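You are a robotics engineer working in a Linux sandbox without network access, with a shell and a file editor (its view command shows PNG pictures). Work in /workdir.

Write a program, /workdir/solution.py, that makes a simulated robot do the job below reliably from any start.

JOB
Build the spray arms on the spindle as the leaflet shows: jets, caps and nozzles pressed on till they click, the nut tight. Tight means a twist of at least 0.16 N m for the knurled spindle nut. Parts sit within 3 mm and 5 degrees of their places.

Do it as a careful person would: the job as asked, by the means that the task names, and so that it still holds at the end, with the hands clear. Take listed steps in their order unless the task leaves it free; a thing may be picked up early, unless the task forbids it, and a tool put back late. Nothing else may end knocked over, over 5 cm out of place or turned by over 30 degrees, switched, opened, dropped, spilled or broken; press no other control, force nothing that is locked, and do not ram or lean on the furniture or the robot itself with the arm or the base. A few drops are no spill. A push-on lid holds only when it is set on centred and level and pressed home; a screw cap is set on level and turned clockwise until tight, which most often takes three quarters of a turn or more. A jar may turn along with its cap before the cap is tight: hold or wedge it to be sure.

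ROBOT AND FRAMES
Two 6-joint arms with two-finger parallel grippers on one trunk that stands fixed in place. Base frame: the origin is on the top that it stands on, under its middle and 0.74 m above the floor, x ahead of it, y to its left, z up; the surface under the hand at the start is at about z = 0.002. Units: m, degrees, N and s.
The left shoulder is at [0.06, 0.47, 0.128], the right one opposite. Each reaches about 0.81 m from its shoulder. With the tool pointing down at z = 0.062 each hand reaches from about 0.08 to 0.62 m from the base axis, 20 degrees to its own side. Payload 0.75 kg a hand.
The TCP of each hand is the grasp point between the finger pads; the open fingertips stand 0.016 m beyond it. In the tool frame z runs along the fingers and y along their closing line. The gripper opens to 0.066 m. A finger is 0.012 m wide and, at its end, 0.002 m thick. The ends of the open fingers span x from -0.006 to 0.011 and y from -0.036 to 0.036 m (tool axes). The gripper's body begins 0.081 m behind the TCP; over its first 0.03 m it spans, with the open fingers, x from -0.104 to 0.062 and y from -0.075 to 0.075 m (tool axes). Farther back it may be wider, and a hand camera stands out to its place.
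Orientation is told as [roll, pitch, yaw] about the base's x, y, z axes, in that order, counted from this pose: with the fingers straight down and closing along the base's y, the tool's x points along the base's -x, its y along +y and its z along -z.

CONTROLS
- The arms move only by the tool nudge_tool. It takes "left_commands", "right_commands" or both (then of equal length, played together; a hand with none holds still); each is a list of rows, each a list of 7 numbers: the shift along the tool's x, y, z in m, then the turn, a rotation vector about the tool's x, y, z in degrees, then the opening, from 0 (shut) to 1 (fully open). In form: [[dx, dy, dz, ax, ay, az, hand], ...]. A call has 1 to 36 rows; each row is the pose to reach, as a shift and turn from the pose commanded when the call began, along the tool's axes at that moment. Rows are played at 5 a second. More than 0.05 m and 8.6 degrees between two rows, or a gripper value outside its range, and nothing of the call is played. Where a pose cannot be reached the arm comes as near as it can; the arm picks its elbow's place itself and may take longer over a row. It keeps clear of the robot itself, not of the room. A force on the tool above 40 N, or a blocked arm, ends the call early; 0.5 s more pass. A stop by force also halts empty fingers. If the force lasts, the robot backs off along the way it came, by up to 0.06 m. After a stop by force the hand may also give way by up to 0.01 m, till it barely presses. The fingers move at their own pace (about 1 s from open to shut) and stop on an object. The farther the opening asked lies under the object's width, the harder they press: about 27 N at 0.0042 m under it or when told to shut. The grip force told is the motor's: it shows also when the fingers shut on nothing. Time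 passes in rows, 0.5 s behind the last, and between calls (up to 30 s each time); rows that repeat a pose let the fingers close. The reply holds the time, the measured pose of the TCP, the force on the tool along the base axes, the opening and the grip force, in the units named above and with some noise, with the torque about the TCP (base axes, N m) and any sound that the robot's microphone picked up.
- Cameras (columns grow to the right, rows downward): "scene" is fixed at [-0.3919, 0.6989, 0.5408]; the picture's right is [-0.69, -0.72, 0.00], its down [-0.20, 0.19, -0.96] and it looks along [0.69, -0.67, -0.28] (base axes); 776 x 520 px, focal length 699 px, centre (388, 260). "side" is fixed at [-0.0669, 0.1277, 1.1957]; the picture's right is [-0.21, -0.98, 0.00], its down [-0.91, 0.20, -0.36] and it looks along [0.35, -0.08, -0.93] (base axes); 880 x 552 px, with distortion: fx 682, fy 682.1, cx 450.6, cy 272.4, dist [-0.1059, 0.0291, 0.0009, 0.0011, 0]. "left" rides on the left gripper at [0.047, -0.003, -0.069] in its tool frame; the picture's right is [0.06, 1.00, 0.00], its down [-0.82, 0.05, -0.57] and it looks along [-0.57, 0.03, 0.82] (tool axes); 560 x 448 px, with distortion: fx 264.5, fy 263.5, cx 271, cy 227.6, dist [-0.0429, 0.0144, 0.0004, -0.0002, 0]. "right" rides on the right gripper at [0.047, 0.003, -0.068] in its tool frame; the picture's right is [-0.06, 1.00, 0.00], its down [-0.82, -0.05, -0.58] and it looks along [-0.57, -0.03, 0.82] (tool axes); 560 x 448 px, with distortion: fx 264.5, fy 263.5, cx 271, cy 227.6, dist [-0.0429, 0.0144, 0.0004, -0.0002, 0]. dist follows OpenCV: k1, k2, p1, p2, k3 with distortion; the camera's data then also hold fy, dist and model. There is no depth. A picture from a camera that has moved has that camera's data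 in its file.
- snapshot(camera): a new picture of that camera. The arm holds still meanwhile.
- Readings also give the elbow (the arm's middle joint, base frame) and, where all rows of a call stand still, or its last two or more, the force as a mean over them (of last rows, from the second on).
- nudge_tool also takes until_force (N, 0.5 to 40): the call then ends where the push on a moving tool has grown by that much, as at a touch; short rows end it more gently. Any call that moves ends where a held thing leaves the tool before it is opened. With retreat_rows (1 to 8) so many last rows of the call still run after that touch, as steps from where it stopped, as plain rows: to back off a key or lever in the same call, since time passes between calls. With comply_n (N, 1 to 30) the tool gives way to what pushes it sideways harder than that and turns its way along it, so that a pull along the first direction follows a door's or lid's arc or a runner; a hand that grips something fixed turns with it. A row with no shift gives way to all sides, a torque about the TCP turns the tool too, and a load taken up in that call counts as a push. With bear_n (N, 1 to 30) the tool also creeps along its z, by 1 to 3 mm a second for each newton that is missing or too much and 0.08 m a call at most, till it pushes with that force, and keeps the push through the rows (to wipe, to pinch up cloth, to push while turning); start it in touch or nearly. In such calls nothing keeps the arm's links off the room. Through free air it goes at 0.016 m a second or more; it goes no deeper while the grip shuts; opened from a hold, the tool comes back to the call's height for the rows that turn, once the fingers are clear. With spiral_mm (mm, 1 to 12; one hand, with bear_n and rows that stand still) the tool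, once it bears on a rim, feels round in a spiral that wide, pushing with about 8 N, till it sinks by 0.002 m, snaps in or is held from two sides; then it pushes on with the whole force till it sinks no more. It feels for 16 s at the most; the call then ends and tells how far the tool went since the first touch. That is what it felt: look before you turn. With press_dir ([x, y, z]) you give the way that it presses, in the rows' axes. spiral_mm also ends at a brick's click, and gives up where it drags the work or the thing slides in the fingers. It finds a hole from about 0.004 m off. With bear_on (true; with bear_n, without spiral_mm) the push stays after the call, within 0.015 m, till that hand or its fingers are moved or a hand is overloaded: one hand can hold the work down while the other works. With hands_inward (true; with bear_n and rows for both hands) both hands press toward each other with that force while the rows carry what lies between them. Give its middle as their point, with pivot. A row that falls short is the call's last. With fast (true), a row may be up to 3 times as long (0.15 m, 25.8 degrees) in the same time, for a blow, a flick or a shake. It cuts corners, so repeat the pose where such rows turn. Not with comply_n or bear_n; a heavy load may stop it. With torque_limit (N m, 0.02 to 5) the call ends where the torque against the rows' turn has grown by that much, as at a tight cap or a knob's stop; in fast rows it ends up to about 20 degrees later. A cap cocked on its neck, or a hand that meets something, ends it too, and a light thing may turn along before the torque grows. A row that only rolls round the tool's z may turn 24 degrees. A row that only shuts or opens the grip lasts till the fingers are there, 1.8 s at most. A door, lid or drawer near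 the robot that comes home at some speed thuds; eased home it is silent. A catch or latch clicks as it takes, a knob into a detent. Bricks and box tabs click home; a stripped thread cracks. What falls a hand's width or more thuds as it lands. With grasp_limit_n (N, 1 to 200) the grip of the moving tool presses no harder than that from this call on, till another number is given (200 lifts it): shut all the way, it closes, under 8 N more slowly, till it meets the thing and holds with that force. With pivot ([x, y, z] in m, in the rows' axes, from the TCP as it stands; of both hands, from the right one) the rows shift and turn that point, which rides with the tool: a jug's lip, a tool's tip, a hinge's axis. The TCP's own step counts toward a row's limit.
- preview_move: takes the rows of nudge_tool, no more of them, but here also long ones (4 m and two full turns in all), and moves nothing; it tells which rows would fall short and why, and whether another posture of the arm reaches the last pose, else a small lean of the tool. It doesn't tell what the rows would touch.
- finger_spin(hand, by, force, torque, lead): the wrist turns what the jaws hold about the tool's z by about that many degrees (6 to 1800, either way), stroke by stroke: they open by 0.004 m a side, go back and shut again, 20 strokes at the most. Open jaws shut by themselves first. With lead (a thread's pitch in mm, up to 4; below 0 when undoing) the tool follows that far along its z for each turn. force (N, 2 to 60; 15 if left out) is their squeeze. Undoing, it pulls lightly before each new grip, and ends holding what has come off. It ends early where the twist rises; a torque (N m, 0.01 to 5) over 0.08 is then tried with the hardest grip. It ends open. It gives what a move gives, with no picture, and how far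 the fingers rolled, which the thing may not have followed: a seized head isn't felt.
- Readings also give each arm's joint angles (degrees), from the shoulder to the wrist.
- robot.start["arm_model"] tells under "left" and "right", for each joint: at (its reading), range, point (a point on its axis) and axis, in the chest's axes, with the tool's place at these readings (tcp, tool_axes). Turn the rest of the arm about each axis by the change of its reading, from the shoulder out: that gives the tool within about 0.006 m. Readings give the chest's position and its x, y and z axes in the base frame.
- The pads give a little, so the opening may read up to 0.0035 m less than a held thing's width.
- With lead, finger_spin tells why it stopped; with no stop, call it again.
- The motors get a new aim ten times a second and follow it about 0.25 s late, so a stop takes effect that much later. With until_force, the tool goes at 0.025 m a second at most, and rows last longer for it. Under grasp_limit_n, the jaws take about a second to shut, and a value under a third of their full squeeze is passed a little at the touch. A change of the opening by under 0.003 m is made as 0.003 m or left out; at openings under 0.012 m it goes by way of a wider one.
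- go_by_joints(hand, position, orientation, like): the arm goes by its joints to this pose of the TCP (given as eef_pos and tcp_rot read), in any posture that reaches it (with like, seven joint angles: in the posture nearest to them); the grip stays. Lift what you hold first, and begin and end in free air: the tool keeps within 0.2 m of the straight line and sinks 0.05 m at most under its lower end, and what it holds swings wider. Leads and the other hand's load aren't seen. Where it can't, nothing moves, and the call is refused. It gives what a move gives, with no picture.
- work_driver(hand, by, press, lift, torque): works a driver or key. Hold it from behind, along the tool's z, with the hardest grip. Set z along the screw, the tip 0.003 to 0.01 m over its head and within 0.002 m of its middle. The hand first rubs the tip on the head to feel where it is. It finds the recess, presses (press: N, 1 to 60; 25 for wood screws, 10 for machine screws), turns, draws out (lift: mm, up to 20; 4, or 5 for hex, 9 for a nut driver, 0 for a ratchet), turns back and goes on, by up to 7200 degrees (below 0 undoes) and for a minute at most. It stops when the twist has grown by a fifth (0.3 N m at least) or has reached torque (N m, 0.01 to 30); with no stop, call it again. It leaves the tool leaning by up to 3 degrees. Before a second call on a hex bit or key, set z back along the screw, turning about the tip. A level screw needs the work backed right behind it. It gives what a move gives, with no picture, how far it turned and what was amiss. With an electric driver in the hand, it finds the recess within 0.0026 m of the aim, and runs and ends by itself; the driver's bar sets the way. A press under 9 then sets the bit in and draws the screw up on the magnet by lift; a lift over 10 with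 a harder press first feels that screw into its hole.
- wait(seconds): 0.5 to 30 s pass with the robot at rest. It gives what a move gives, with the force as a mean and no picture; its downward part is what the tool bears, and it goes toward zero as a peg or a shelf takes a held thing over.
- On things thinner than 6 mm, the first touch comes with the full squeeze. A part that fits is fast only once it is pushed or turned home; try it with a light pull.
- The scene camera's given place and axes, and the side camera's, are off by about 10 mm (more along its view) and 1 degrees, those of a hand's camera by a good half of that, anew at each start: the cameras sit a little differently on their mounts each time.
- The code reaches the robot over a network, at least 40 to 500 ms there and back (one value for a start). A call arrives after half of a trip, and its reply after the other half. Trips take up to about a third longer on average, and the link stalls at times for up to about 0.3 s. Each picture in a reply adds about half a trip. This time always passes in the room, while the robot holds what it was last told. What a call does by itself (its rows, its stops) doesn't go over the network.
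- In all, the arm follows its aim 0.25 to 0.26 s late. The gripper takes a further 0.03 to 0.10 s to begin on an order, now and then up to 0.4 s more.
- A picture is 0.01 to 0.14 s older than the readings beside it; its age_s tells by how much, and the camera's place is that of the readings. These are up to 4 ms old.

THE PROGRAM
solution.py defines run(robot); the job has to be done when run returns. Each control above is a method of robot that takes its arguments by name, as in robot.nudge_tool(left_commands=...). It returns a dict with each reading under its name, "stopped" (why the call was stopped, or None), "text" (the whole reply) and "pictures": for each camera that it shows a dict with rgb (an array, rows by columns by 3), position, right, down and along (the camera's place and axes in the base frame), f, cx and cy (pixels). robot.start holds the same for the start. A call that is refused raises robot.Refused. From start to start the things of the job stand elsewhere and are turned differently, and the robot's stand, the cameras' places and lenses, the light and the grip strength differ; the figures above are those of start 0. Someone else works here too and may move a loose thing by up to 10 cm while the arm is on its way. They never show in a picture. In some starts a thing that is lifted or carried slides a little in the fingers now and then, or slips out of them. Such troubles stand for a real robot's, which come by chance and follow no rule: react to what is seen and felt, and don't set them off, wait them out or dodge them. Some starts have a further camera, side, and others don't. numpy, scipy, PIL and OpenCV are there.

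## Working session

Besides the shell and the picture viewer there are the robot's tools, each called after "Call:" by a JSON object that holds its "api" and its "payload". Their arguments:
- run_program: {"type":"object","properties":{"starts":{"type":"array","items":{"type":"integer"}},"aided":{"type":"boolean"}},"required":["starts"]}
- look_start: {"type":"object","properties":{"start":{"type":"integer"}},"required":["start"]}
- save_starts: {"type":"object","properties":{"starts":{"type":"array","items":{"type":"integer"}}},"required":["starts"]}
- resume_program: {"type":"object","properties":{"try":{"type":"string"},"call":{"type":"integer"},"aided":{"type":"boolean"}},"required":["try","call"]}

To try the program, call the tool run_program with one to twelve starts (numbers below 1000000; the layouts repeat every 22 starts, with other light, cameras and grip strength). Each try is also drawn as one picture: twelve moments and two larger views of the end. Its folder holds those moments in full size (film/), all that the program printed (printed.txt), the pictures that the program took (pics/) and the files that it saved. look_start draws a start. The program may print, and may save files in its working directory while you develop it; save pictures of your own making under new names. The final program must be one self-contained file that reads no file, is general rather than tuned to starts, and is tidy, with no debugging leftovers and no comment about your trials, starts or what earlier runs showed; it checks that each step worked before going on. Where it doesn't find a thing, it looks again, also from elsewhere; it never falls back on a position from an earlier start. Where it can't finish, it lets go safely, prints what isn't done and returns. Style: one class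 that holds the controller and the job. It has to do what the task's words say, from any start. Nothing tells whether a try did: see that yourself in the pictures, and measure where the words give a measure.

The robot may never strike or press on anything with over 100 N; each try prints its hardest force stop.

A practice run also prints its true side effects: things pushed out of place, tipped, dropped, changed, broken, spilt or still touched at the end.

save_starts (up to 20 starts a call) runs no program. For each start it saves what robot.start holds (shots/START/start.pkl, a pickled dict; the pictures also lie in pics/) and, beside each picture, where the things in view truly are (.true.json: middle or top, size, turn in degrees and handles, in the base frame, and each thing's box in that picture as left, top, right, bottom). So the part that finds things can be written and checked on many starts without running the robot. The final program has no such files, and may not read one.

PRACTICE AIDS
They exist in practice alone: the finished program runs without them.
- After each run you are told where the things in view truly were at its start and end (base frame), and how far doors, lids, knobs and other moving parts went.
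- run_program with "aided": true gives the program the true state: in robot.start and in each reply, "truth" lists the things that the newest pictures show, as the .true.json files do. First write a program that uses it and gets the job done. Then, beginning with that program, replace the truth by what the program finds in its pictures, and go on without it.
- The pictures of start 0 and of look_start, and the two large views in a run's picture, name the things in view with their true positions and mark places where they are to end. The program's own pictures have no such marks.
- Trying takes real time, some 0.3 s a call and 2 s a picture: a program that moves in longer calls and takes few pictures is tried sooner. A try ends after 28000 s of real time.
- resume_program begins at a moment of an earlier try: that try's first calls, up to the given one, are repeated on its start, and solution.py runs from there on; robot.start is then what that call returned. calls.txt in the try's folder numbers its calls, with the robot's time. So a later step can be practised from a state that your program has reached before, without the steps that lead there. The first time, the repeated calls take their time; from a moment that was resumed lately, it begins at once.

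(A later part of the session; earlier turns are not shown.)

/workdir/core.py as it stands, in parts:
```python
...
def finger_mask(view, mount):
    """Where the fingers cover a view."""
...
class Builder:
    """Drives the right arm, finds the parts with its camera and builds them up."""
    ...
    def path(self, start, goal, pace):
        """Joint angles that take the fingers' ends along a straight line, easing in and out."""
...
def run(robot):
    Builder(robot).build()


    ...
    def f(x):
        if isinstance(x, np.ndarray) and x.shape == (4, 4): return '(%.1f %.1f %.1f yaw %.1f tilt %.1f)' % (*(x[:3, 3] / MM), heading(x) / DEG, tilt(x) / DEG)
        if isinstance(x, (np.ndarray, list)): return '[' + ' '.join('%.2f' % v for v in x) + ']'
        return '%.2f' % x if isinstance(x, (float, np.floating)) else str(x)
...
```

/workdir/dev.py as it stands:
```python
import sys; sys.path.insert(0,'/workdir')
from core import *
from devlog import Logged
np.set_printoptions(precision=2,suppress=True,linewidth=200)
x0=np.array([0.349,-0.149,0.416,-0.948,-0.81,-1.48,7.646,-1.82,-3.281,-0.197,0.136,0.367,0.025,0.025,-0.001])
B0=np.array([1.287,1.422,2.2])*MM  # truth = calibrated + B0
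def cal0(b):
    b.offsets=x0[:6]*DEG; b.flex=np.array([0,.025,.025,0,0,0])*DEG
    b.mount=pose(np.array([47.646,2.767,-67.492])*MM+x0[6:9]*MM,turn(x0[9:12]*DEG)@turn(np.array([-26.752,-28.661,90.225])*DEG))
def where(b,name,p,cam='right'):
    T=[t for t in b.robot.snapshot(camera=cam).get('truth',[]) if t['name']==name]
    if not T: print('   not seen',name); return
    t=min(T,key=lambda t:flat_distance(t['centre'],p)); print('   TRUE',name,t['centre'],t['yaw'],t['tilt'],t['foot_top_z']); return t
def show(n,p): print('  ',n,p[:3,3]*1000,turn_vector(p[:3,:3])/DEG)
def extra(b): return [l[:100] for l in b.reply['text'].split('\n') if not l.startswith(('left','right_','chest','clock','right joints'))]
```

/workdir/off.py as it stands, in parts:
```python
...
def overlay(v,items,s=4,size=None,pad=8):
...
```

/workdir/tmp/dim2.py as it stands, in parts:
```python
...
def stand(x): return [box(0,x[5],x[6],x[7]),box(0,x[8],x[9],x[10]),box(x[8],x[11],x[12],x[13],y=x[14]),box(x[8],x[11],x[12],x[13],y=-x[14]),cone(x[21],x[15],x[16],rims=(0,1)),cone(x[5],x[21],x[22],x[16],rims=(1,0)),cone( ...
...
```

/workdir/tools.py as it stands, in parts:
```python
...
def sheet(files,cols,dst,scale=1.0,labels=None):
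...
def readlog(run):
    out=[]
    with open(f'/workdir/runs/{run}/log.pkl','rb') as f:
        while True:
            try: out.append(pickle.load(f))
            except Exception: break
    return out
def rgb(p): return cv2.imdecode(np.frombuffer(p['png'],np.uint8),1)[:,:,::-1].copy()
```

View /workdir/runs/023_start2/film.png

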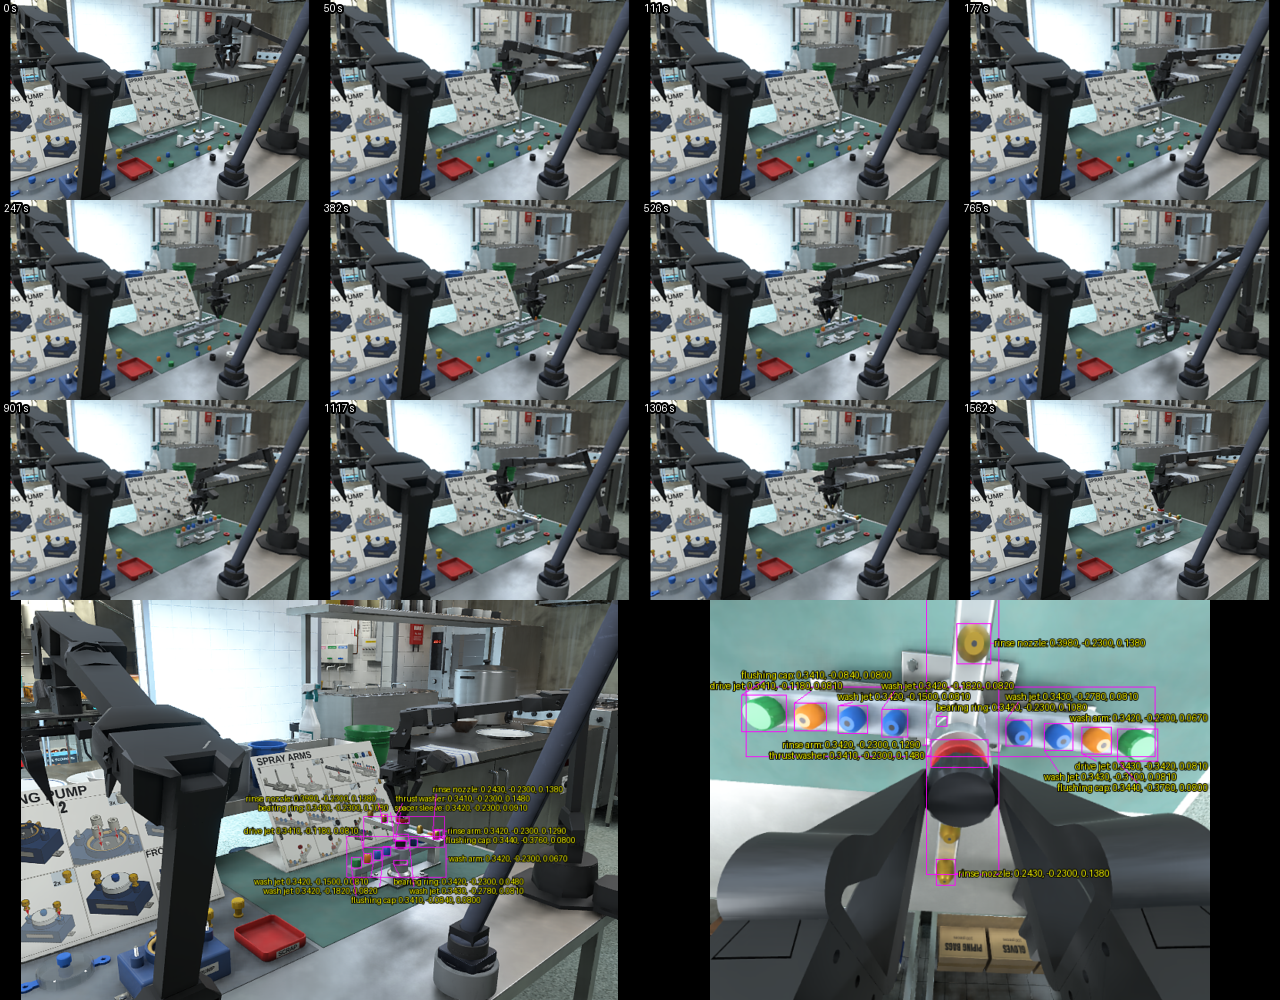

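```bash
cd /workdir && for s in 2 7 8; do echo == $s; grep -B22 -A1 'bear 30 .* 0$' runs/023_start$s/debug.txt | cut -c1-150; done
```

```text
== 2
385   seen 0.91 (262.2 -196.7 0.4 yaw 0.0 tilt 0.4)
385   at grip [1.28 0.44 -2.28]
388   held 0.87 1 [5.13 0.41 17.69] [0.11 0.08 -57.30] 15.30
390   held 0.90 1 [4.68 0.48 18.97] [-0.67 0.02 -57.29] 15.30
390   stub 0.76 0.90 [341.26 -276.78 78.27] -0.25
393   held 0.89 1 [4.53 0.48 19.28] [-0.81 -0.03 -57.29] 15.30
393   stub 0.76 0.00 [341.24 -277.03 78.14] -0.18
395   held 0.88 1 [4.63 0.50 19.11] [-0.91 0.09 -57.29] 15.30
395   stub 0.73 0.00 [340.98 -277.32 78.08] -0.17
398   sink [0.23 0.59 2.55] -0.41 1.30
408   sink [0.53 0.08 1.04] -0.13 1.50
409   sink [0.10 0.21 -1.42] -0.30 0.70
410   sink [0.16 0.41 -2.71] 1.06 4.00
411   sink [0.79 0.24 -4.19] 1.29 5.40
412   sink [0.76 0.36 -4.28] 3.59 8.30
413   sink [1.16 0.42 -4.29] 5.72 10.30
414   bear 6 [1.12 0.50 -4.28] 9.90 0
415   bear 10 [1.46 0.61 -4.29] 17.30 0
416   bear 14 [1.22 1.02 -4.57] 16.90 0
417   bear 18 [1.22 1.02 -4.57] 26.20 0
418   bear 22 [1.32 1.12 -4.67] 29.00 0
419   bear 26 [-1.42 1.03 -6.69] 22.90 0
420   bear 30 [-2.52 1.02 -8.66] 33.80 0
424   after 0.80 -4.64
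--
430   at grip [0.45 -0.26 -0.93]
433   held 0.87 1 [3.50 0.47 19.03] [-0.70 0.17 -57.29] 15.60
435   held 0.87 1 [3.57 0.45 19.09] [-0.94 -0.04 -57.29] 15.60
435   stub 0.84 1.00 [345.31 -180.59 78.36] -4.83
437   held 0.91 1 [3.61 0.49 18.99] [-0.88 0.02 -57.29] 15.60
437   stub 0.79 0.00 [345.28 -180.55 78.30] -4.86
439   held 0.90 1 [3.75 0.46 18.85] [-1.03 0.02 -57.29] 15.60
439   stub 0.78 0.00 [345.37 -180.50 78.18] -4.86
441   sink [0.16 -0.12 2.29] -0.42 1.10
450   sink [0.59 0.35 2.50] -0.09 3.30
452   sink [-0.14 -0.45 0.43] -0.30 1.60
453   sink [-0.30 -0.36 -1.95] -0.57 1.50
454   sink [-0.34 -0.26 -3.14] 0.95 2.70
455   sink [0.20 -0.76 -5.73] 0.48 3.60
456   sink [0.20 -0.79 -5.83] 2.63 10.10
457   sink [0.30 -0.79 -5.83] 5.03 10.50
458   bear 6 [0.30 -0.79 -5.83] 14.40 0
459   bear 10 [0.56 -1.02 -5.94] 18.10 0
460   bear 14 [0.77 -1.23 -6.14] 18.20 0
461   bear 18 [1.00 -1.50 -6.35] 22.90 0
462   bear 22 [1.00 -1.50 -6.35] 28.30 0
463   bear 26 [1.00 -1.53 -6.45] 33.70 0
464   bear 30 [1.07 -1.57 -6.57] 39.10 0
468   after 0.82 -5.16
== 7
357   held 0.95 1 [3.07 0.97 18.14] [-1.04 -0.15 -57.29] 15.60
360   held 0.82 1 [2.82 0.94 18.57] [-1.12 -0.11 -57.28] 15.60
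360   stub 0.77 1.00 [343.42 -278.39 78.17] 0.51
362   held 0.89 1 [2.82 0.94 18.60] [-1.23 -0.18 -57.28] 15.60
362   stub 0.74 0.00 [343.20 -278.78 78.04] 0.51
364   held 0.89 1 [2.85 0.94 18.59] [-1.26 -0.17 -57.28] 15.60
364   stub 0.72 0.00 [343.41 -278.66 78.25] 0.55
368   sink [0.60 0.56 5.43] 1.61 1.30
369   sink [0.53 0.12 1.84] 0.20 -0.40
377   sink [0.44 0.47 1.94] 1.42 3.00
380   sink [0.54 0.57 1.44] 1.50 2.60
381   sink [0.23 0.43 -2.15] -0.25 -0.70
382   sink [-0.50 0.12 -4.64] -0.15 1.80
383   sink [-0.81 0.25 -4.93] 1.18 4.50
384   sink [-0.71 0.24 -4.93] 3.60 9.70
385   sink [-0.65 0.30 -5.03] 5.41 13.20
386   bear 6 [-0.65 0.41 -5.13] 8.60 0
387   bear 10 [-1.09 0.39 -5.73] 12.80 0
388   bear 14 [-1.46 0.74 -6.42] 16.80 0
389   bear 18 [-3.10 1.20 -8.21] 20.50 0
390   bear 22 [-3.17 1.18 -8.61] 27.30 0
391   bear 26 [-3.38 1.33 -9.41] 27.70 0
392   bear 30 [-3.18 1.42 -9.51] 38.20 0
396   after 0.78 -3.40
--
403   seen 0.92 (100.1 -61.6 -2.5 yaw 0.0 tilt 1.0)
403   at grip [0.23 0.16 -1.73]
406   held 0.86 1 [4.66 0.91 18.64] [-0.43 0.11 -57.29] 15.60
408   held 0.93 1 [4.80 0.87 18.46] [-0.50 0.18 -57.29] 15.60
408   stub 0.85 1.00 [345.76 -181.85 78.41] -3.52
410   held 0.96 1 [4.85 0.88 18.36] [-0.30 0.17 -57.29] 15.60
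410   stub 0.79 0.00 [346.02 -181.81 78.34] -3.52
412   held 0.90 1 [4.87 0.87 18.42] [-0.56 0.19 -57.29] 15.60
412   stub 0.74 0.00 [345.87 -181.79 78.17] -3.54
418   sink [0.44 0.23 2.65] -0.42 2.00
419   sink [0.44 -0.02 0.47] -0.09 1.50
420   sink [0.97 0.28 -0.24] 1.68 4.60
421   sink [0.31 -0.40 -4.11] 0.10 2.20
422   sink [-0.16 -0.90 -5.10] 1.27 3.60
423   sink [-0.19 -0.90 -5.19] 3.42 8.90
424   sink [-0.06 -1.02 -5.20] 5.91 10.00
425   bear 6 [0.04 -1.12 -5.30] 8.40 0
426   bear 10 [0.14 -1.25 -5.40] 13.30 0
427   bear 14 [0.14 -1.25 -5.40] 20.50 0
428   bear 18 [0.18 -1.25 -5.40] 21.80 0
429   bear 22 [0.18 -1.38 -5.50] 28.50 0
430   bear 26 [0.18 -1.38 -5.50] 33.50 0
431   bear 30 [0.31 -1.38 -5.51] 37.40 0
435   after 0.77 -3.36
== 8
398   at grip [-0.09 -1.46 -0.57]
401   held 0.83 1 [3.33 0.79 20.11] [-0.49 0.03 -57.29] 15.90
403   held 0.86 1 [3.31 0.77 20.20] [-0.61 0.09 -57.29] 15.90
403   stub 0.80 1.00 [338.29 -267.88 78.56] 2.40
405   held 0.90 1 [3.32 0.78 20.15] [-0.53 0.12 -57.29] 15.90
405   stub 0.71 0.00 [338.17 -267.83 78.88] 2.42
407   held 0.88 1 [3.36 0.79 20.09] [-0.45 0.11 -57.29] 15.90
407   stub 0.72 0.00 [338.02 -267.65 78.71] 2.40
414   sink [1.15 0.68 3.87] 0.74 2.80
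418   sink [0.80 -0.81 2.27] 0.11 -0.40
420   sink [1.21 0.75 1.29] 0.09 2.50
421   sink [0.11 0.12 -1.88] -0.22 0.00
422   sink [0.22 0.05 -4.76] -0.61 0.30
423   sink [-0.17 -0.26 -5.61] 0.78 4.80
424   sink [-0.07 -0.26 -5.71] 3.16 8.80
425   sink [0.13 -0.17 -5.72] 5.47 12.70
426   bear 6 [0.35 0.05 -5.80] 10.80 0
427   bear 10 [0.22 0.65 -5.82] 14.30 0
428   bear 14 [0.14 0.78 -5.90] 17.30 0
429   bear 18 [0.27 0.82 -5.98] 26.80 0
430   bear 22 [0.26 0.92 -6.07] 29.40 0
431   bear 26 [0.03 0.88 -6.11] 30.70 0
432   bear 30 [-0.05 0.93 -6.19] 34.20 0
436   after 0.86 1.33
```

```bash
cd /workdir && grep -v 'found\|seen\|sink' runs/023_start2/debug.txt | awk '$1>500' | cut -c1-120 | head -190
```

```text
503   held 0.64 1 [4.22 0.59 22.06] [0.37 0.99 -57.29] 22.80
505   held 0.62 29 [4.39 0.55 20.30] [6.50 0.12 -56.93] 22.80
507   down [0.12 -0.25 -0.07] [0.70 0.60 4.70]
508   down [0.61 0.06 -0.77] [0.20 1.00 4.30]
509   down [-0.07 0.48 -0.36] [0.00 -0.20 5.80]
512   on spindle 0.80 [0.09 0.33 -1.50] 0.03
512 pick bearing ring (146.4 -201.6 -1.6 yaw 0.0 tilt 0.6) 0.00 0.00 49.80
518 TROUBLE the bearing ring is no longer where it was
535 pick bearing ring (145.7 -201.7 -0.8 yaw -0.0 tilt 2.5) 0.00 0.00 49.80
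542   at grip [0.06 0.08 -0.48]
545   held 0.56 29 [3.68 0.57 20.36] [-0.04 0.15 -57.30] 32.60
547   held 0.70 1 [4.16 0.56 19.35] [0.54 0.06 -57.29] 32.60
549   down [0.12 0.29 -0.91] [0.90 0.90 4.30]
550   down [0.24 -0.29 -0.81] [1.70 0.40 3.20]
551   down [0.30 -0.15 -0.91] [0.60 1.10 4.80]
554   on spindle 0.89 [-0.54 0.04 0.98] 0.03
554 pick rinse arm (484.5 -379.6 -0.3 yaw 0.4 tilt 0.5) -179.65 0.00 51.40
562   at grip [2.02 0.56 0.39]
565   held 0.68 1 [1.71 0.60 34.45] [0.94 0.03 -57.29] 35.40
567   held 0.63 29 [1.89 0.42 33.97] [0.95 0.17 -57.29] 35.40
569   down [-0.73 0.50 -1.14] [0.60 1.30 3.40]
570   down [-0.81 0.58 -1.63] [0.70 0.60 2.60]
571   down [-0.59 0.04 -2.13] [0.50 0.80 3.40]
574   on spindle 0.79 [-0.21 -0.08 -0.63] 90.07
574 pick rinse nozzle (413.7 -272.3 0.1 yaw 0.0 tilt 1.0) 110.00 28.00 30.00
581   at grip [1.71 -0.19 -0.35]
584   held 0.88 1 [7.07 0.61 19.42] [-25.09 -0.12 -51.51] 12.90
591 pick rinse nozzle (391.5 -325.3 -0.2 yaw 0.0 tilt 0.6) 180.00 0.00 30.00
599   at grip [1.93 0.31 -0.08]
602   held 0.70 1 [2.16 0.56 19.03] [-0.49 0.03 -57.29] 13.30
605   held 0.76 29 [3.36 0.58 15.85] [3.02 -0.00 -57.22] 13.30
605 TROUBLE the rinse nozzle has shifted in the fingers
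613 pick rinse nozzle (400.2 -346.3 0.0 yaw 0.0 tilt 0.3) 170.00 0.00 30.00
621   at grip [1.68 1.60 0.01]
624   held 0.69 1 [2.70 0.51 20.13] [-0.82 -0.10 -57.29] 13.30
627   held 0.72 29 [3.99 0.50 16.55] [2.22 0.05 -57.25] 13.30
627   stub 0.86 0.90 [441.42 -228.55 135.53] 90.01
629   held 0.79 1 [4.36 0.59 15.79] [2.65 -0.05 -57.23] 13.30
629 TROUBLE the rinse nozzle has shifted in the fingers
637 pick rinse nozzle (400.7 -345.8 0.0 yaw 0.0 tilt 0.6) -90.00 0.00 30.00
643   at grip [0.36 0.47 -1.81]
646   held 0.71 1 [4.09 0.51 16.18] [0.91 0.30 -57.29] 13.30
648   held 0.70 1 [4.41 0.56 15.04] [2.03 0.16 -57.26] 13.30
648 TROUBLE the rinse nozzle has shifted in the fingers
656 pick rinse nozzle (400.8 -344.7 0.1 yaw 0.0 tilt 0.6) -90.00 0.00 30.00
662   at grip [1.01 1.59 0.41]
665   held 0.75 1 [3.36 0.60 18.13] [1.51 0.12 -57.28] 13.30
667   held 0.76 1 [3.57 0.55 17.30] [2.44 0.06 -57.24] 13.30
667   stub 0.83 0.75 [441.64 -228.47 135.68] 90.08
671   held 0.78 1 [3.90 0.53 16.56] [2.64 0.06 -57.24] 13.30
671   stub 0.88 0.00 [441.72 -228.45 135.78] 90.08
674   held 0.75 1 [4.07 0.54 16.25] [2.96 0.21 -57.22] 13.30
674   stub 0.92 0.00 [441.91 -228.62 135.99] 90.05
697   bear 6 [-0.08 0.85 -3.18] 12.90 0
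698   bear 10 [-0.11 0.75 -4.07] 16.80 0
699   bear 14 [-0.12 1.15 -4.97] 19.20 0
700   bear 18 [-0.63 1.51 -9.53] 19.80 1
704   after 0.70 91.19
704 pick rinse nozzle (216.6 -287.7 -0.9 yaw -0.0 tilt 1.5) -70.00 -12.00 30.00
711   at grip [0.63 0.54 0.34]
714   held 0.86 1 [3.11 0.49 18.82] [12.49 0.04 -55.92] 13.30
724 pick rinse nozzle (393.8 -321.9 -0.0 yaw -0.0 tilt 0.3) 180.00 0.00 30.00
731   at grip [2.06 0.31 0.75]
734   held 0.73 1 [2.49 0.52 19.66] [-0.32 0.06 -57.29] 13.30
737   held 0.69 1 [2.99 0.53 18.00] [1.70 0.04 -57.27] 13.30
737   stub 0.58 0.80 [242.57 -231.12 135.69] 91.12
739   held 0.76 1 [3.42 0.48 16.95] [2.45 0.08 -57.24] 13.30
739   stub 0.62 0.00 [242.26 -231.18 135.77] 91.16
741   held 0.67 1 [3.94 0.48 16.52] [0.71 0.04 -57.29] 13.30
741   stub 0.64 0.00 [241.32 -230.37 134.57] 90.73
752   bear 6 [-0.46 2.24 -4.16] 10.40 0
753   bear 10 [-0.46 2.34 -4.26] 14.30 0
754   bear 14 [-0.56 2.60 -4.66] 15.40 0
755   bear 18 [-0.53 2.77 -4.87] 20.70 0
756   bear 22 [-0.66 2.79 -6.86] 23.50 0
757   bear 26 [-1.08 2.63 -9.94] 26.20 1
761   after 0.52 89.79
761 pick rinse nozzle (303.7 -515.8 0.0 yaw -0.0 tilt 3.5) 0.00 0.00 30.00
769   at grip [0.43 0.48 -0.90]
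772   held 0.72 1 [4.56 0.48 17.94] [0.16 0.06 -57.30] 12.90
774   held 0.76 1 [4.44 0.50 18.21] [0.44 -0.01 -57.29] 12.90
774   stub 0.68 0.90 [396.32 -231.18 136.57] 87.12
777   held 0.78 1 [4.86 0.43 17.03] [1.20 0.02 -57.28] 12.90
777   stub 0.67 0.00 [396.63 -231.20 136.42] 87.22
783   held 0.74 1 [5.01 0.46 16.69] [1.20 0.10 -57.28] 12.90
783   stub 0.66 0.00 [396.44 -231.24 136.53] 87.32
796   bear 6 [-0.05 0.79 -3.63] 12.50 0
797   bear 10 [0.05 0.95 -4.53] 12.90 0
798   bear 14 [0.02 0.98 -5.22] 18.30 0
799   bear 18 [-0.10 1.12 -8.37] 17.90 0
800   bear 22 [-0.13 0.79 -11.46] 27.30 1
804   after 0.77 90.93
804 pick rinse nozzle (206.3 -541.1 -0.8 yaw -0.0 tilt 3.3) 0.00 0.00 30.00
811   at grip [0.21 0.05 -0.01]
814   held 0.73 1 [3.96 0.57 17.54] [1.05 0.07 -57.29] 12.90
816   held 0.76 1 [4.50 0.52 16.07] [1.82 0.04 -57.27] 12.90
816   stub 0.74 1.00 [286.46 -230.03 135.03] 90.90
818   held 0.72 1 [4.86 0.59 15.37] [2.25 0.01 -57.25] 12.90
818 TROUBLE the rinse nozzle has shifted in the fingers
826 pick rinse nozzle (410.5 -351.1 -0.2 yaw 0.0 tilt 0.1) -40.00 0.00 30.00
833   at grip [0.96 0.37 -0.25]
836   held 0.82 1 [4.57 0.53 19.73] [-0.34 0.07 -57.29] 13.30
838   held 0.72 1 [5.09 0.54 17.98] [0.89 0.02 -57.29] 13.30
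838   stub 0.70 1.00 [286.36 -229.71 135.11] 90.88
840   held 0.81 1 [5.47 0.52 17.12] [1.57 -0.09 -57.27] 13.30
840   stub 0.68 0.00 [286.73 -229.81 135.14] 90.84
842   held 0.80 1 [5.55 0.52 16.85] [1.80 -0.09 -57.27] 13.30
842   stub 0.68 0.00 [286.68 -229.69 135.35] 90.84
853   bear 6 [-0.68 0.98 -3.34] 8.00 0
854   bear 10 [-0.71 0.98 -3.42] 14.90 0
855   bear 14 [-0.87 0.82 -5.90] 13.30 1
859   after 0.71 89.83
861 align rinse arm 0.74 -0.15
861 pick thrust washer (283.5 -364.3 0.2 yaw -0.0 tilt 1.0) 0.00 0.00 45.80
867   at grip [-0.64 0.33 0.64]
870   held 0.63 1 [3.10 0.60 19.67] [1.40 0.04 -57.28] 27.50
872   held 0.65 1 [2.93 0.53 19.98] [1.13 0.05 -57.28] 27.50
879   down [0.43 -0.90 -1.50] [0.70 -0.50 4.50]
880   down [1.02 -0.24 -0.52] [2.70 0.70 3.60]
883   on spindle 0.82 [-0.20 0.23 -1.37] 0.03
883 pick spindle nut (224.8 -373.6 1.7 yaw -0.0 tilt 0.8) 0.00 0.00 47.40
889   at grip [-0.54 0.88 -0.13]
892   held 0.67 29 [-1.45 0.52 24.57] [0.18 0.09 -57.30] 29.90
894   held 0.63 1 [-1.18 0.64 24.28] [0.02 0.01 -57.30] 29.90
915   nut 0.83 (341.2 -230.0 160.8 yaw -0.0 tilt 0.0)
918   stroke 0.03
922   nut 0.85 (341.3 -229.8 159.7 yaw -0.0 tilt 0.0)
925   stroke 0.04
929   nut 0.82 (341.1 -229.8 158.7 yaw -0.0 tilt 0.0)
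933   stroke 0.05
937   nut 0.79 (341.3 -229.7 158.0 yaw -0.0 tilt 0.0)
940   stroke 0.07
944   nut 0.85 (341.2 -229.9 156.6 yaw -0.0 tilt 0.0)
948   stroke 0.06
952   nut 0.77 (341.2 -229.8 155.7 yaw -0.0 tilt 0.0)
```

```bash
cd /workdir && tail -32 runs/023_start8/debug.txt | cut -c1-140; grep -B6 -A1 'TROUBLE the wash arm' runs/023_start8/debug.txt;  grep -B3 'TROUBLE the bearing' runs/023_start2/debug.txt; grep -A28 -m1 'pick thrust' runs/023_start7/debug.txt | grep -v seen; python - <<'E'
from tools import *
L=readlog('023_start8')
for n,name,kw,r in L:
    if r.get('stopped'): print(n,name,r['stopped'][:300], r['right_eef_pos'], r['right_joint angles'], r['right_ft_force'])
for n,name,kw,r in L[-6:]:
    if 'text' in r: print(n,name,[l for l in r['text'].split('\n') if not l.startswith(('left','chest'))])
E
```

```text
467   bear 26 [-2.29 -0.32 -9.33] 33.00 1
471   after 0.77 4.18
473 align wash arm 0.90 2.87
486 align wash arm 0.90 0.34
486 pick spacer sleeve (223.6 -69.4 0.1 yaw 0.0 tilt 0.2) 0.00 0.00 39.80
488   seen 0.70 (224.0 -69.5 -0.4 yaw 0.0 tilt 0.3)
490   seen 0.70 (224.2 -69.4 -0.5 yaw -0.0 tilt 0.6)
493   seen 0.62 (224.3 -69.6 -0.2 yaw -0.0 tilt 1.4)
493   at grip [-0.89 -0.19 -0.39]
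496   held 0.63 1 [2.61 0.77 22.63] [1.23 0.03 -57.28] 22.60
498   held 0.65 1 [2.56 0.77 22.72] [1.29 -0.12 -57.28] 22.60
504   down [-0.96 0.02 -1.09] [1.90 0.90 4.20]
505   down [0.35 0.35 -0.46] [2.30 2.40 4.90]
506   down [0.48 0.20 0.95] [2.10 1.90 4.70]
509   on spindle 0.80 [-0.01 -0.01 -0.83] 1.44
509 pick bearing ring (120.2 -335.5 -1.6 yaw 0.0 tilt 0.4) 0.00 0.00 49.80
511 TROUBLE the hand met something
514 pick bearing ring (120.2 -335.5 -1.6 yaw 0.0 tilt 0.4) 0.00 0.00 49.80
516   seen 0.73 (120.9 -335.2 -2.0 yaw -0.0 tilt 1.0)
522 TROUBLE the hand does not get to its place
525 pick bearing ring (121.0 -335.2 -2.2 yaw -0.0 tilt 1.2) 0.00 0.00 49.80
527   seen 0.75 (121.0 -335.1 -1.9 yaw -0.0 tilt 1.2)
533 TROUBLE the hand does not get to its place
536 pick bearing ring (120.9 -335.1 -1.7 yaw -0.0 tilt 1.1) 0.00 0.00 49.80
538   seen 0.74 (120.8 -335.3 -2.0 yaw -0.0 tilt 1.3)
544 TROUBLE the hand does not get to its place
547 pick bearing ring (120.9 -335.3 -2.1 yaw 0.0 tilt 1.3) 0.00 0.00 49.80
549   seen 0.73 (120.9 -335.3 -1.8 yaw 0.0 tilt 1.8)
555 TROUBLE the hand does not get to its place
558 pick bearing ring (120.8 -335.3 -1.6 yaw 0.0 tilt 1.5) 0.00 0.00 49.80
560   seen 0.76 (120.7 -335.1 -1.7 yaw -0.0 tilt 1.1)
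566 TROUBLE the hand does not get to its place
69   down [0.23 0.01 0.79] [0.60 1.10 4.90]
70   down [-0.43 0.27 2.31] [1.00 2.40 4.60]
71   down [0.26 0.63 1.33] [2.00 1.40 4.00]
74   on spindle 0.83 [-0.15 0.16 0.69] 1.44
74 pick wash arm (469.1 -65.5 -0.2 yaw 0.7 tilt 0.1) 0.73 0.00 59.60
76   seen 0.31 (461.1 -71.7 0.4 yaw 1.0 tilt 0.2)
76 TROUBLE the wash arm is no longer where it was
93 found wash arm 0.80 (455.5 25.7 -0.0 yaw 1.0 tilt 0.1)
514   seen 0.71 (146.7 -201.3 -1.9 yaw -0.0 tilt 1.0)
516   seen 0.50 (148.0 -200.9 -1.8 yaw -0.0 tilt 4.5)
518   seen 0.37 (148.7 -201.2 -2.0 yaw -0.1 tilt 6.3)
518 TROUBLE the bearing ring is no longer where it was
872 pick thrust washer (326.7 -449.6 -0.5 yaw 0.1 tilt 3.5) 0.00 0.00 45.80
882   at grip [0.67 -0.54 0.25]
885   held 0.68 29 [3.02 0.89 20.72] [20.48 0.05 -53.51] 27.70
895 pick thrust washer (416.6 -418.3 -0.0 yaw 0.0 tilt 1.2) 0.00 0.00 45.80
901   at grip [-0.53 0.77 -0.51]
904   held 0.68 29 [1.94 0.90 19.45] [21.14 0.03 -53.25] 28.10
910 pick thrust washer (415.8 -416.9 -0.1 yaw 0.0 tilt 1.0) 0.00 0.00 45.80
916   at grip [-0.05 0.62 -0.10]
919   held 0.68 29 [1.80 0.88 20.02] [20.80 0.04 -53.39] 28.50
925 pick thrust washer (418.1 -420.1 -0.2 yaw 0.0 tilt 0.4) 0.00 0.00 45.80
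936   at grip [-0.64 0.20 -1.09]
939   held 0.68 29 [1.61 0.87 19.91] [20.56 0.07 -53.48] 28.90
939 TROUBLE the thrust washer will not sit straight in the fingers
947 pick thrust washer (417.9 -419.8 -0.1 yaw -0.0 tilt 0.9) 0.00 0.00 45.80
509 nudge_tool stopped in row 17 (right hand): the arm was blocked (arm near the robot's body); the commanded pose is now the measured one [0.1359, -0.3424, 0.0829] [64.9, -35.1, 0.0, 149.8, -4.5, 65.6, 65.2] [1.0, -0.7, -6.7]
560 nudge_tool ['clock: 751.2', 'right_eef_pos: [0.1349, -0.343, 0.0814]', 'right_tcp_rot: [-3.1, -2.9, 1.5]', 'right_ft_force: [0.0, 1.1, 5.0]', 'right_torque: [-0.23, 0.14, -0.05]', 'right_gripper_width: 0.0497', 'right_gripper_force: 0.1', 'right_joint angles: [64.9, -34.1, 0.0, 149.6, -4.3, 66.0, 65.2]', 'right_elbow: [0.01, -0.577, 0.4101]', "right hand out of reach, approached as far as the arm can: row 6 (row 6: the arm would meet the robot's body; short by 0.01 m and 0.0 degrees)", "right joints allow a turn about the tool's z of: [110.0, -240.0]", 'stops so far: 1']
561 nudge_tool ['clock: 753.0', 'right_eef_pos: [0.1333, -0.3438, 0.0833]', 'right_tcp_rot: [-3.0, -2.8, 1.7]', 'right_ft_force: [-0.5, 1.5, 4.9]', 'right_torque: [-0.21, 0.12, -0.1]', 'right_gripper_width: 0.0497', 'right_gripper_force: 0.0', 'right_joint angles: [65.1, -34.7, 0.0, 149.6, -4.2, 66.7, 65.2]', 'right_elbow: [0.0088, -0.5811, 0.4091]', "right joints allow a turn about the tool's z of: [110.0, -130.0]", 'stops so far: 1']
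562 nudge_tool ['clock: 754.7', 'right_eef_pos: [0.1352, -0.3444, 0.0846]', 'right_tcp_rot: [-3.3, -3.0, 1.7]', 'right_ft_force: [-0.4, 0.4, 4.5]', 'right_torque: [-0.24, 0.11, -0.01]', 'right_gripper_width: 0.0497', 'right_gripper_force: 0.1', 'right_joint angles: [64.8, -34.7, 0.0, 149.3, -4.5, 67.0, 64.9]', 'right_elbow: [0.008, -0.5799, 0.4089]', "right joints allow a turn about the tool's z of: [110.0, -240.0]", 'stops so far: 1']
563 go_by_joints ['clock: 755.5', 'right_eef_pos: [0.1351, -0.3444, 0.0826]', 'right_tcp_rot: [-3.2, -3.0, 1.7]', 'right_ft_force: [0.0, 0.5, 4.9]', 'right_torque: [-0.22, 0.13, 0.01]', 'right_gripper_width: 0.0497', 'right_gripper_force: 0.1', 'right_joint angles: [64.8, -34.4, 0.0, 149.6, -4.5, 66.5, 65.0]', 'right_elbow: [0.009, -0.5789, 0.4089]', 'stops so far: 1']
564 nudge_tool ['clock: 756.3', 'right_eef_pos: [0.1351, -0.3443, 0.0816]', 'right_tcp_rot: [-3.4, -2.9, 1.7]', 'right_ft_force: [0.3, 0.0, 5.4]', 'right_torque: [-0.26, 0.13, -0.05]', 'right_gripper_width: 0.0497', 'right_gripper_force: 0.0', 'right_joint angles: [64.8, -34.1, 0.0, 149.6, -4.5, 66.4, 65.0]', 'right_elbow: [0.0091, -0.578, 0.41]', "right hand out of reach, approached as far as the arm can: row 1 (row 1: the arm would meet the robot's body; short by 0.015 m and 1.0 degrees)", "right joints allow a turn about the tool's z of: [110.0, -240.0]", 'stops so far: 1']
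565 nudge_tool ['clock: 758.1', 'right_eef_pos: [0.1353, -0.3458, 0.0861]', 'right_tcp_rot: [-3.7, -3.1, 1.8]', 'right_ft_force: [0.5, 1.4, 5.6]', 'right_torque: [-0.25, 0.12, -0.01]', 'right_gripper_width: 0.0497', 'right_gripper_force: 0.1', 'right_joint angles: [64.9, -34.8, 0.0, 149.1, -4.8, 67.7, 65.0]', 'right_elbow: [0.008, -0.581, 0.4082]', "right hand out of reach, approached as far as the arm can: row 6 (row 6: the arm would meet the robot's body; short by 0.005 m and 0.0 degrees)", "right joints allow a turn about the tool's z of: [110.0, -130.0]", 'stops so far: 1']
```

```bash
cd /workdir && cp core.py old/core023.py && cat > rp.py <<'E'
# replay a logged run through a given core file, recording calls of chosen methods
import sys,pickle,importlib.util,io,copy,warnings; warnings.simplefilter('ignore')
sys.path.insert(0,'/workdir')
import numpy as np
from tools import readlog,rgb
class End(Exception): pass
class Rep:
    class Refused(Exception): pass
    def __init__(s,run,stop=None): s.L=readlog(run); s.start=s.L[0][3]; s.n=1; s.stop=stop or len(s.L)
    def __getattr__(s,name):
        def call(**kw):
            if s.n>=s.stop: raise End()
            n,nm,k,r=s.L[s.n]; s.n+=1
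            if nm!=name: print('diverged at',n,nm,name); raise End()
            if 'refused' in r: raise s.Refused(r['refused'])
            r=dict(r)
            if r.get('pictures'): r['pictures']={c:dict(p,rgb=rgb(p)) for c,p in r['pictures'].items()}
            return r
        return call
def load(path):
    sp=importlib.util.spec_from_file_location('core',path); m=importlib.util.module_from_spec(sp); sys.modules['core']=m; sp.loader.exec_module(m); m.time.sleep=lambda t:None; return m
def record(run,path):
    """states at every look: view + things"""
    m=load(path); R=Rep(run); m.ROBOT=R; m.LOG=io.StringIO(); out=[]
    look=m.Builder.look
    def T(p): return None if p is None else (p.kind.name,p.place.copy(),dict((y,k.name) for y,k in vars(p).get('fitted',{}).items()))
    def hook(b):
        v=look(b); f=sys._getframe(1); loc=f.f_locals
        out.append(dict(n=R.n,fn=f.f_code.co_name,joints=v.joints,width=v.width,camera=v.camera,mount=b.mount,tool=b.tool,lens=v.lens,dist=v.dist,held=T(b.held),part=T(loc['part']) if 'part' in loc else None,y=loc.get('y'),stack=[T(p) for p in b.stack],stand=b.stand and b.stand.place,cal=(b.base,b.offsets,b.flex)))
        return v
    m.Builder.look=hook
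    try: m.run(R)
    except (End,R.Refused,m.Trouble) as e: print(run,'end',R.n,repr(e))
    pickle.dump(out,open(f'/workdir/runs/{run}/looks.pkl','wb'))
if __name__=='__main__': record(sys.argv[1],sys.argv[2])
E
(python rp.py 023_start2 old/core023.py | tail -1 & python rp.py 023_start7 old/core023.py | tail -1; wait); python rp.py 023_start8 old/core023.py | tail -1
```

```text
023_start7 end 1134 Refused('the rows must be a list of 1 to 36 entries')
023_start2 end 955 Refused('the rows must be a list of 1 to 36 entries')
023_start8 end 566 Trouble('the hand does not get to its place')
```

```bash
cd /workdir && cat > lk.py <<'E'
from off import *
import pickle,functools
KN={k.name:k for k in KINDS}
@functools.lru_cache(2)
def _log(run): return readlog(run)
def looks(run): 
    L=pickle.load(open(f'/workdir/runs/{run}/looks.pkl','rb'))
    for l in L: l['run']=run
    return L
def view(l,hand=False):
    im=rgb(_log(l['run'])[l['n']-1][3]['pictures']['right'])
    v=SimpleNamespace(rgb=im,lab=cv2.cvtColor(im.astype(np.float32)/255,cv2.COLOR_RGB2Lab),lens=l['lens'],dist=l['dist'],joints=l['joints'],width=l['width'],camera=l['mount'] if hand else l['camera'])
    v.fingers=finger_mask(v,l['mount'])*(not hand); v.fingers=v.fingers.astype(np.uint8); return v
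E
python - <<'E'
from lk import *
I=[]
for run,ns in (('023_start7',(882,885,901,904)),('023_start2',(867,870,514,518))):
    for l in looks(run):
        if l['n'] in ns:
            if l['held']: I.append(overlay(view(l,True),[(KN[l['held'][0]].shape,l['held'][1])],size=(400,400),pad=20))
            else: I.append(overlay(view(l),[(KN[l['part'][0]].shape,l['part'][1])],size=(400,400),pad=20))
sheet(I,4,'tmp/a.png')
E
```

```text
(no output)
```

View /workdir/tmp/a.png

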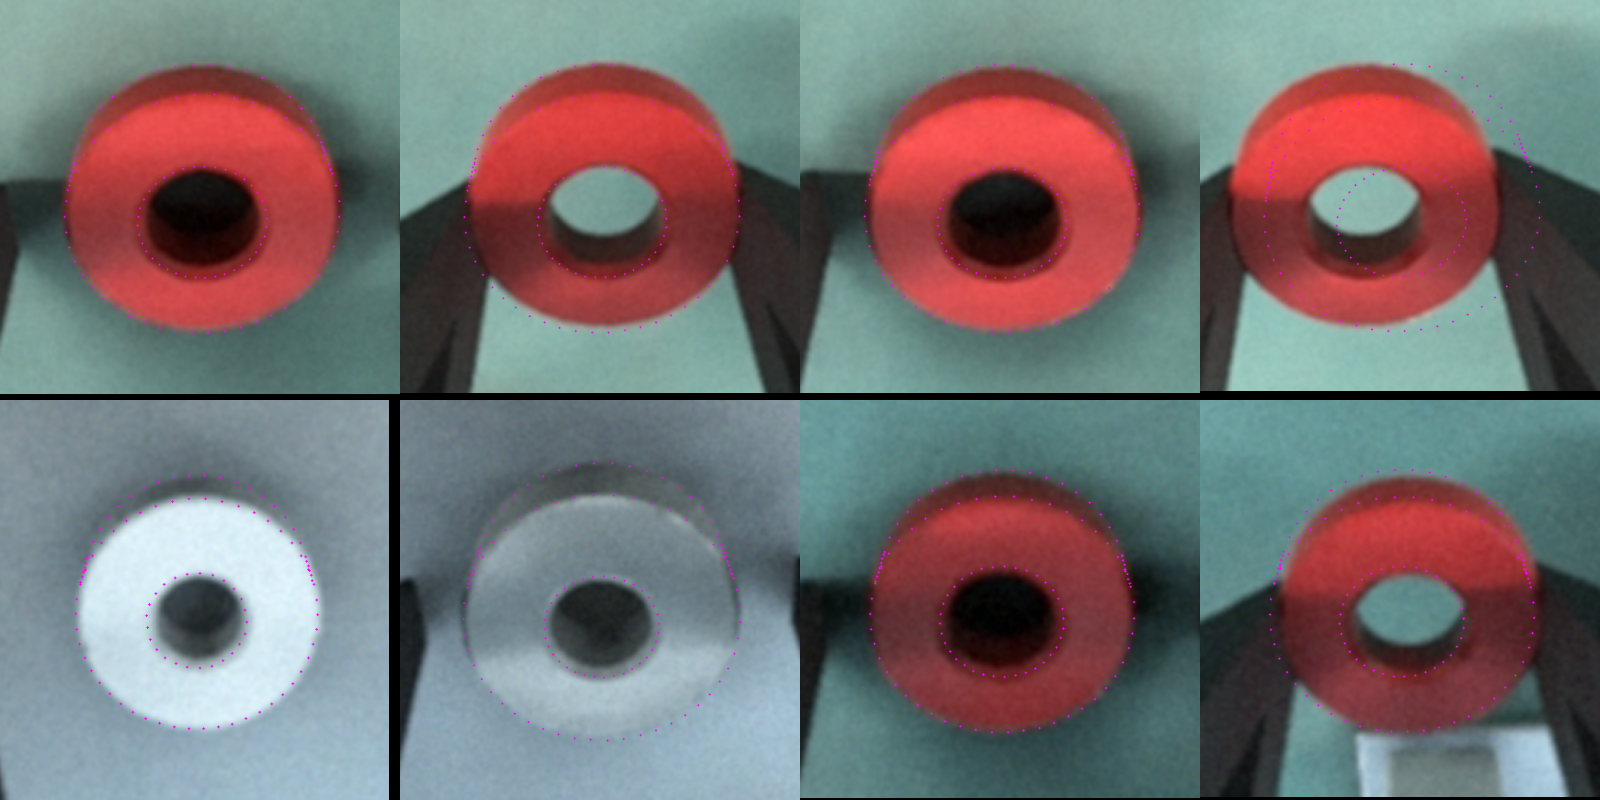

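```bash
cd /workdir && python - <<'E'
from lk import *
I=[]
for run in ('023_start7',):
    seen={}
    for l in looks(run):
        if l['held'] and l['fn']!='pick': seen.setdefault(l['held'][0],l)
    for k,l in seen.items():
        v=view(l,True); kind=KN[k]
        if kind.stubs: I.append(overlay(v,[(kind.shape[1:3],l['held'][1])],s=6,size=(400,400),pad=25))
        else: I.append(overlay(v,[(kind.shape,l['held'][1])],s=8,size=(400,400),pad=8))
sheet(I,4,'tmp/a.png')
E
```

```text
(no output)
```

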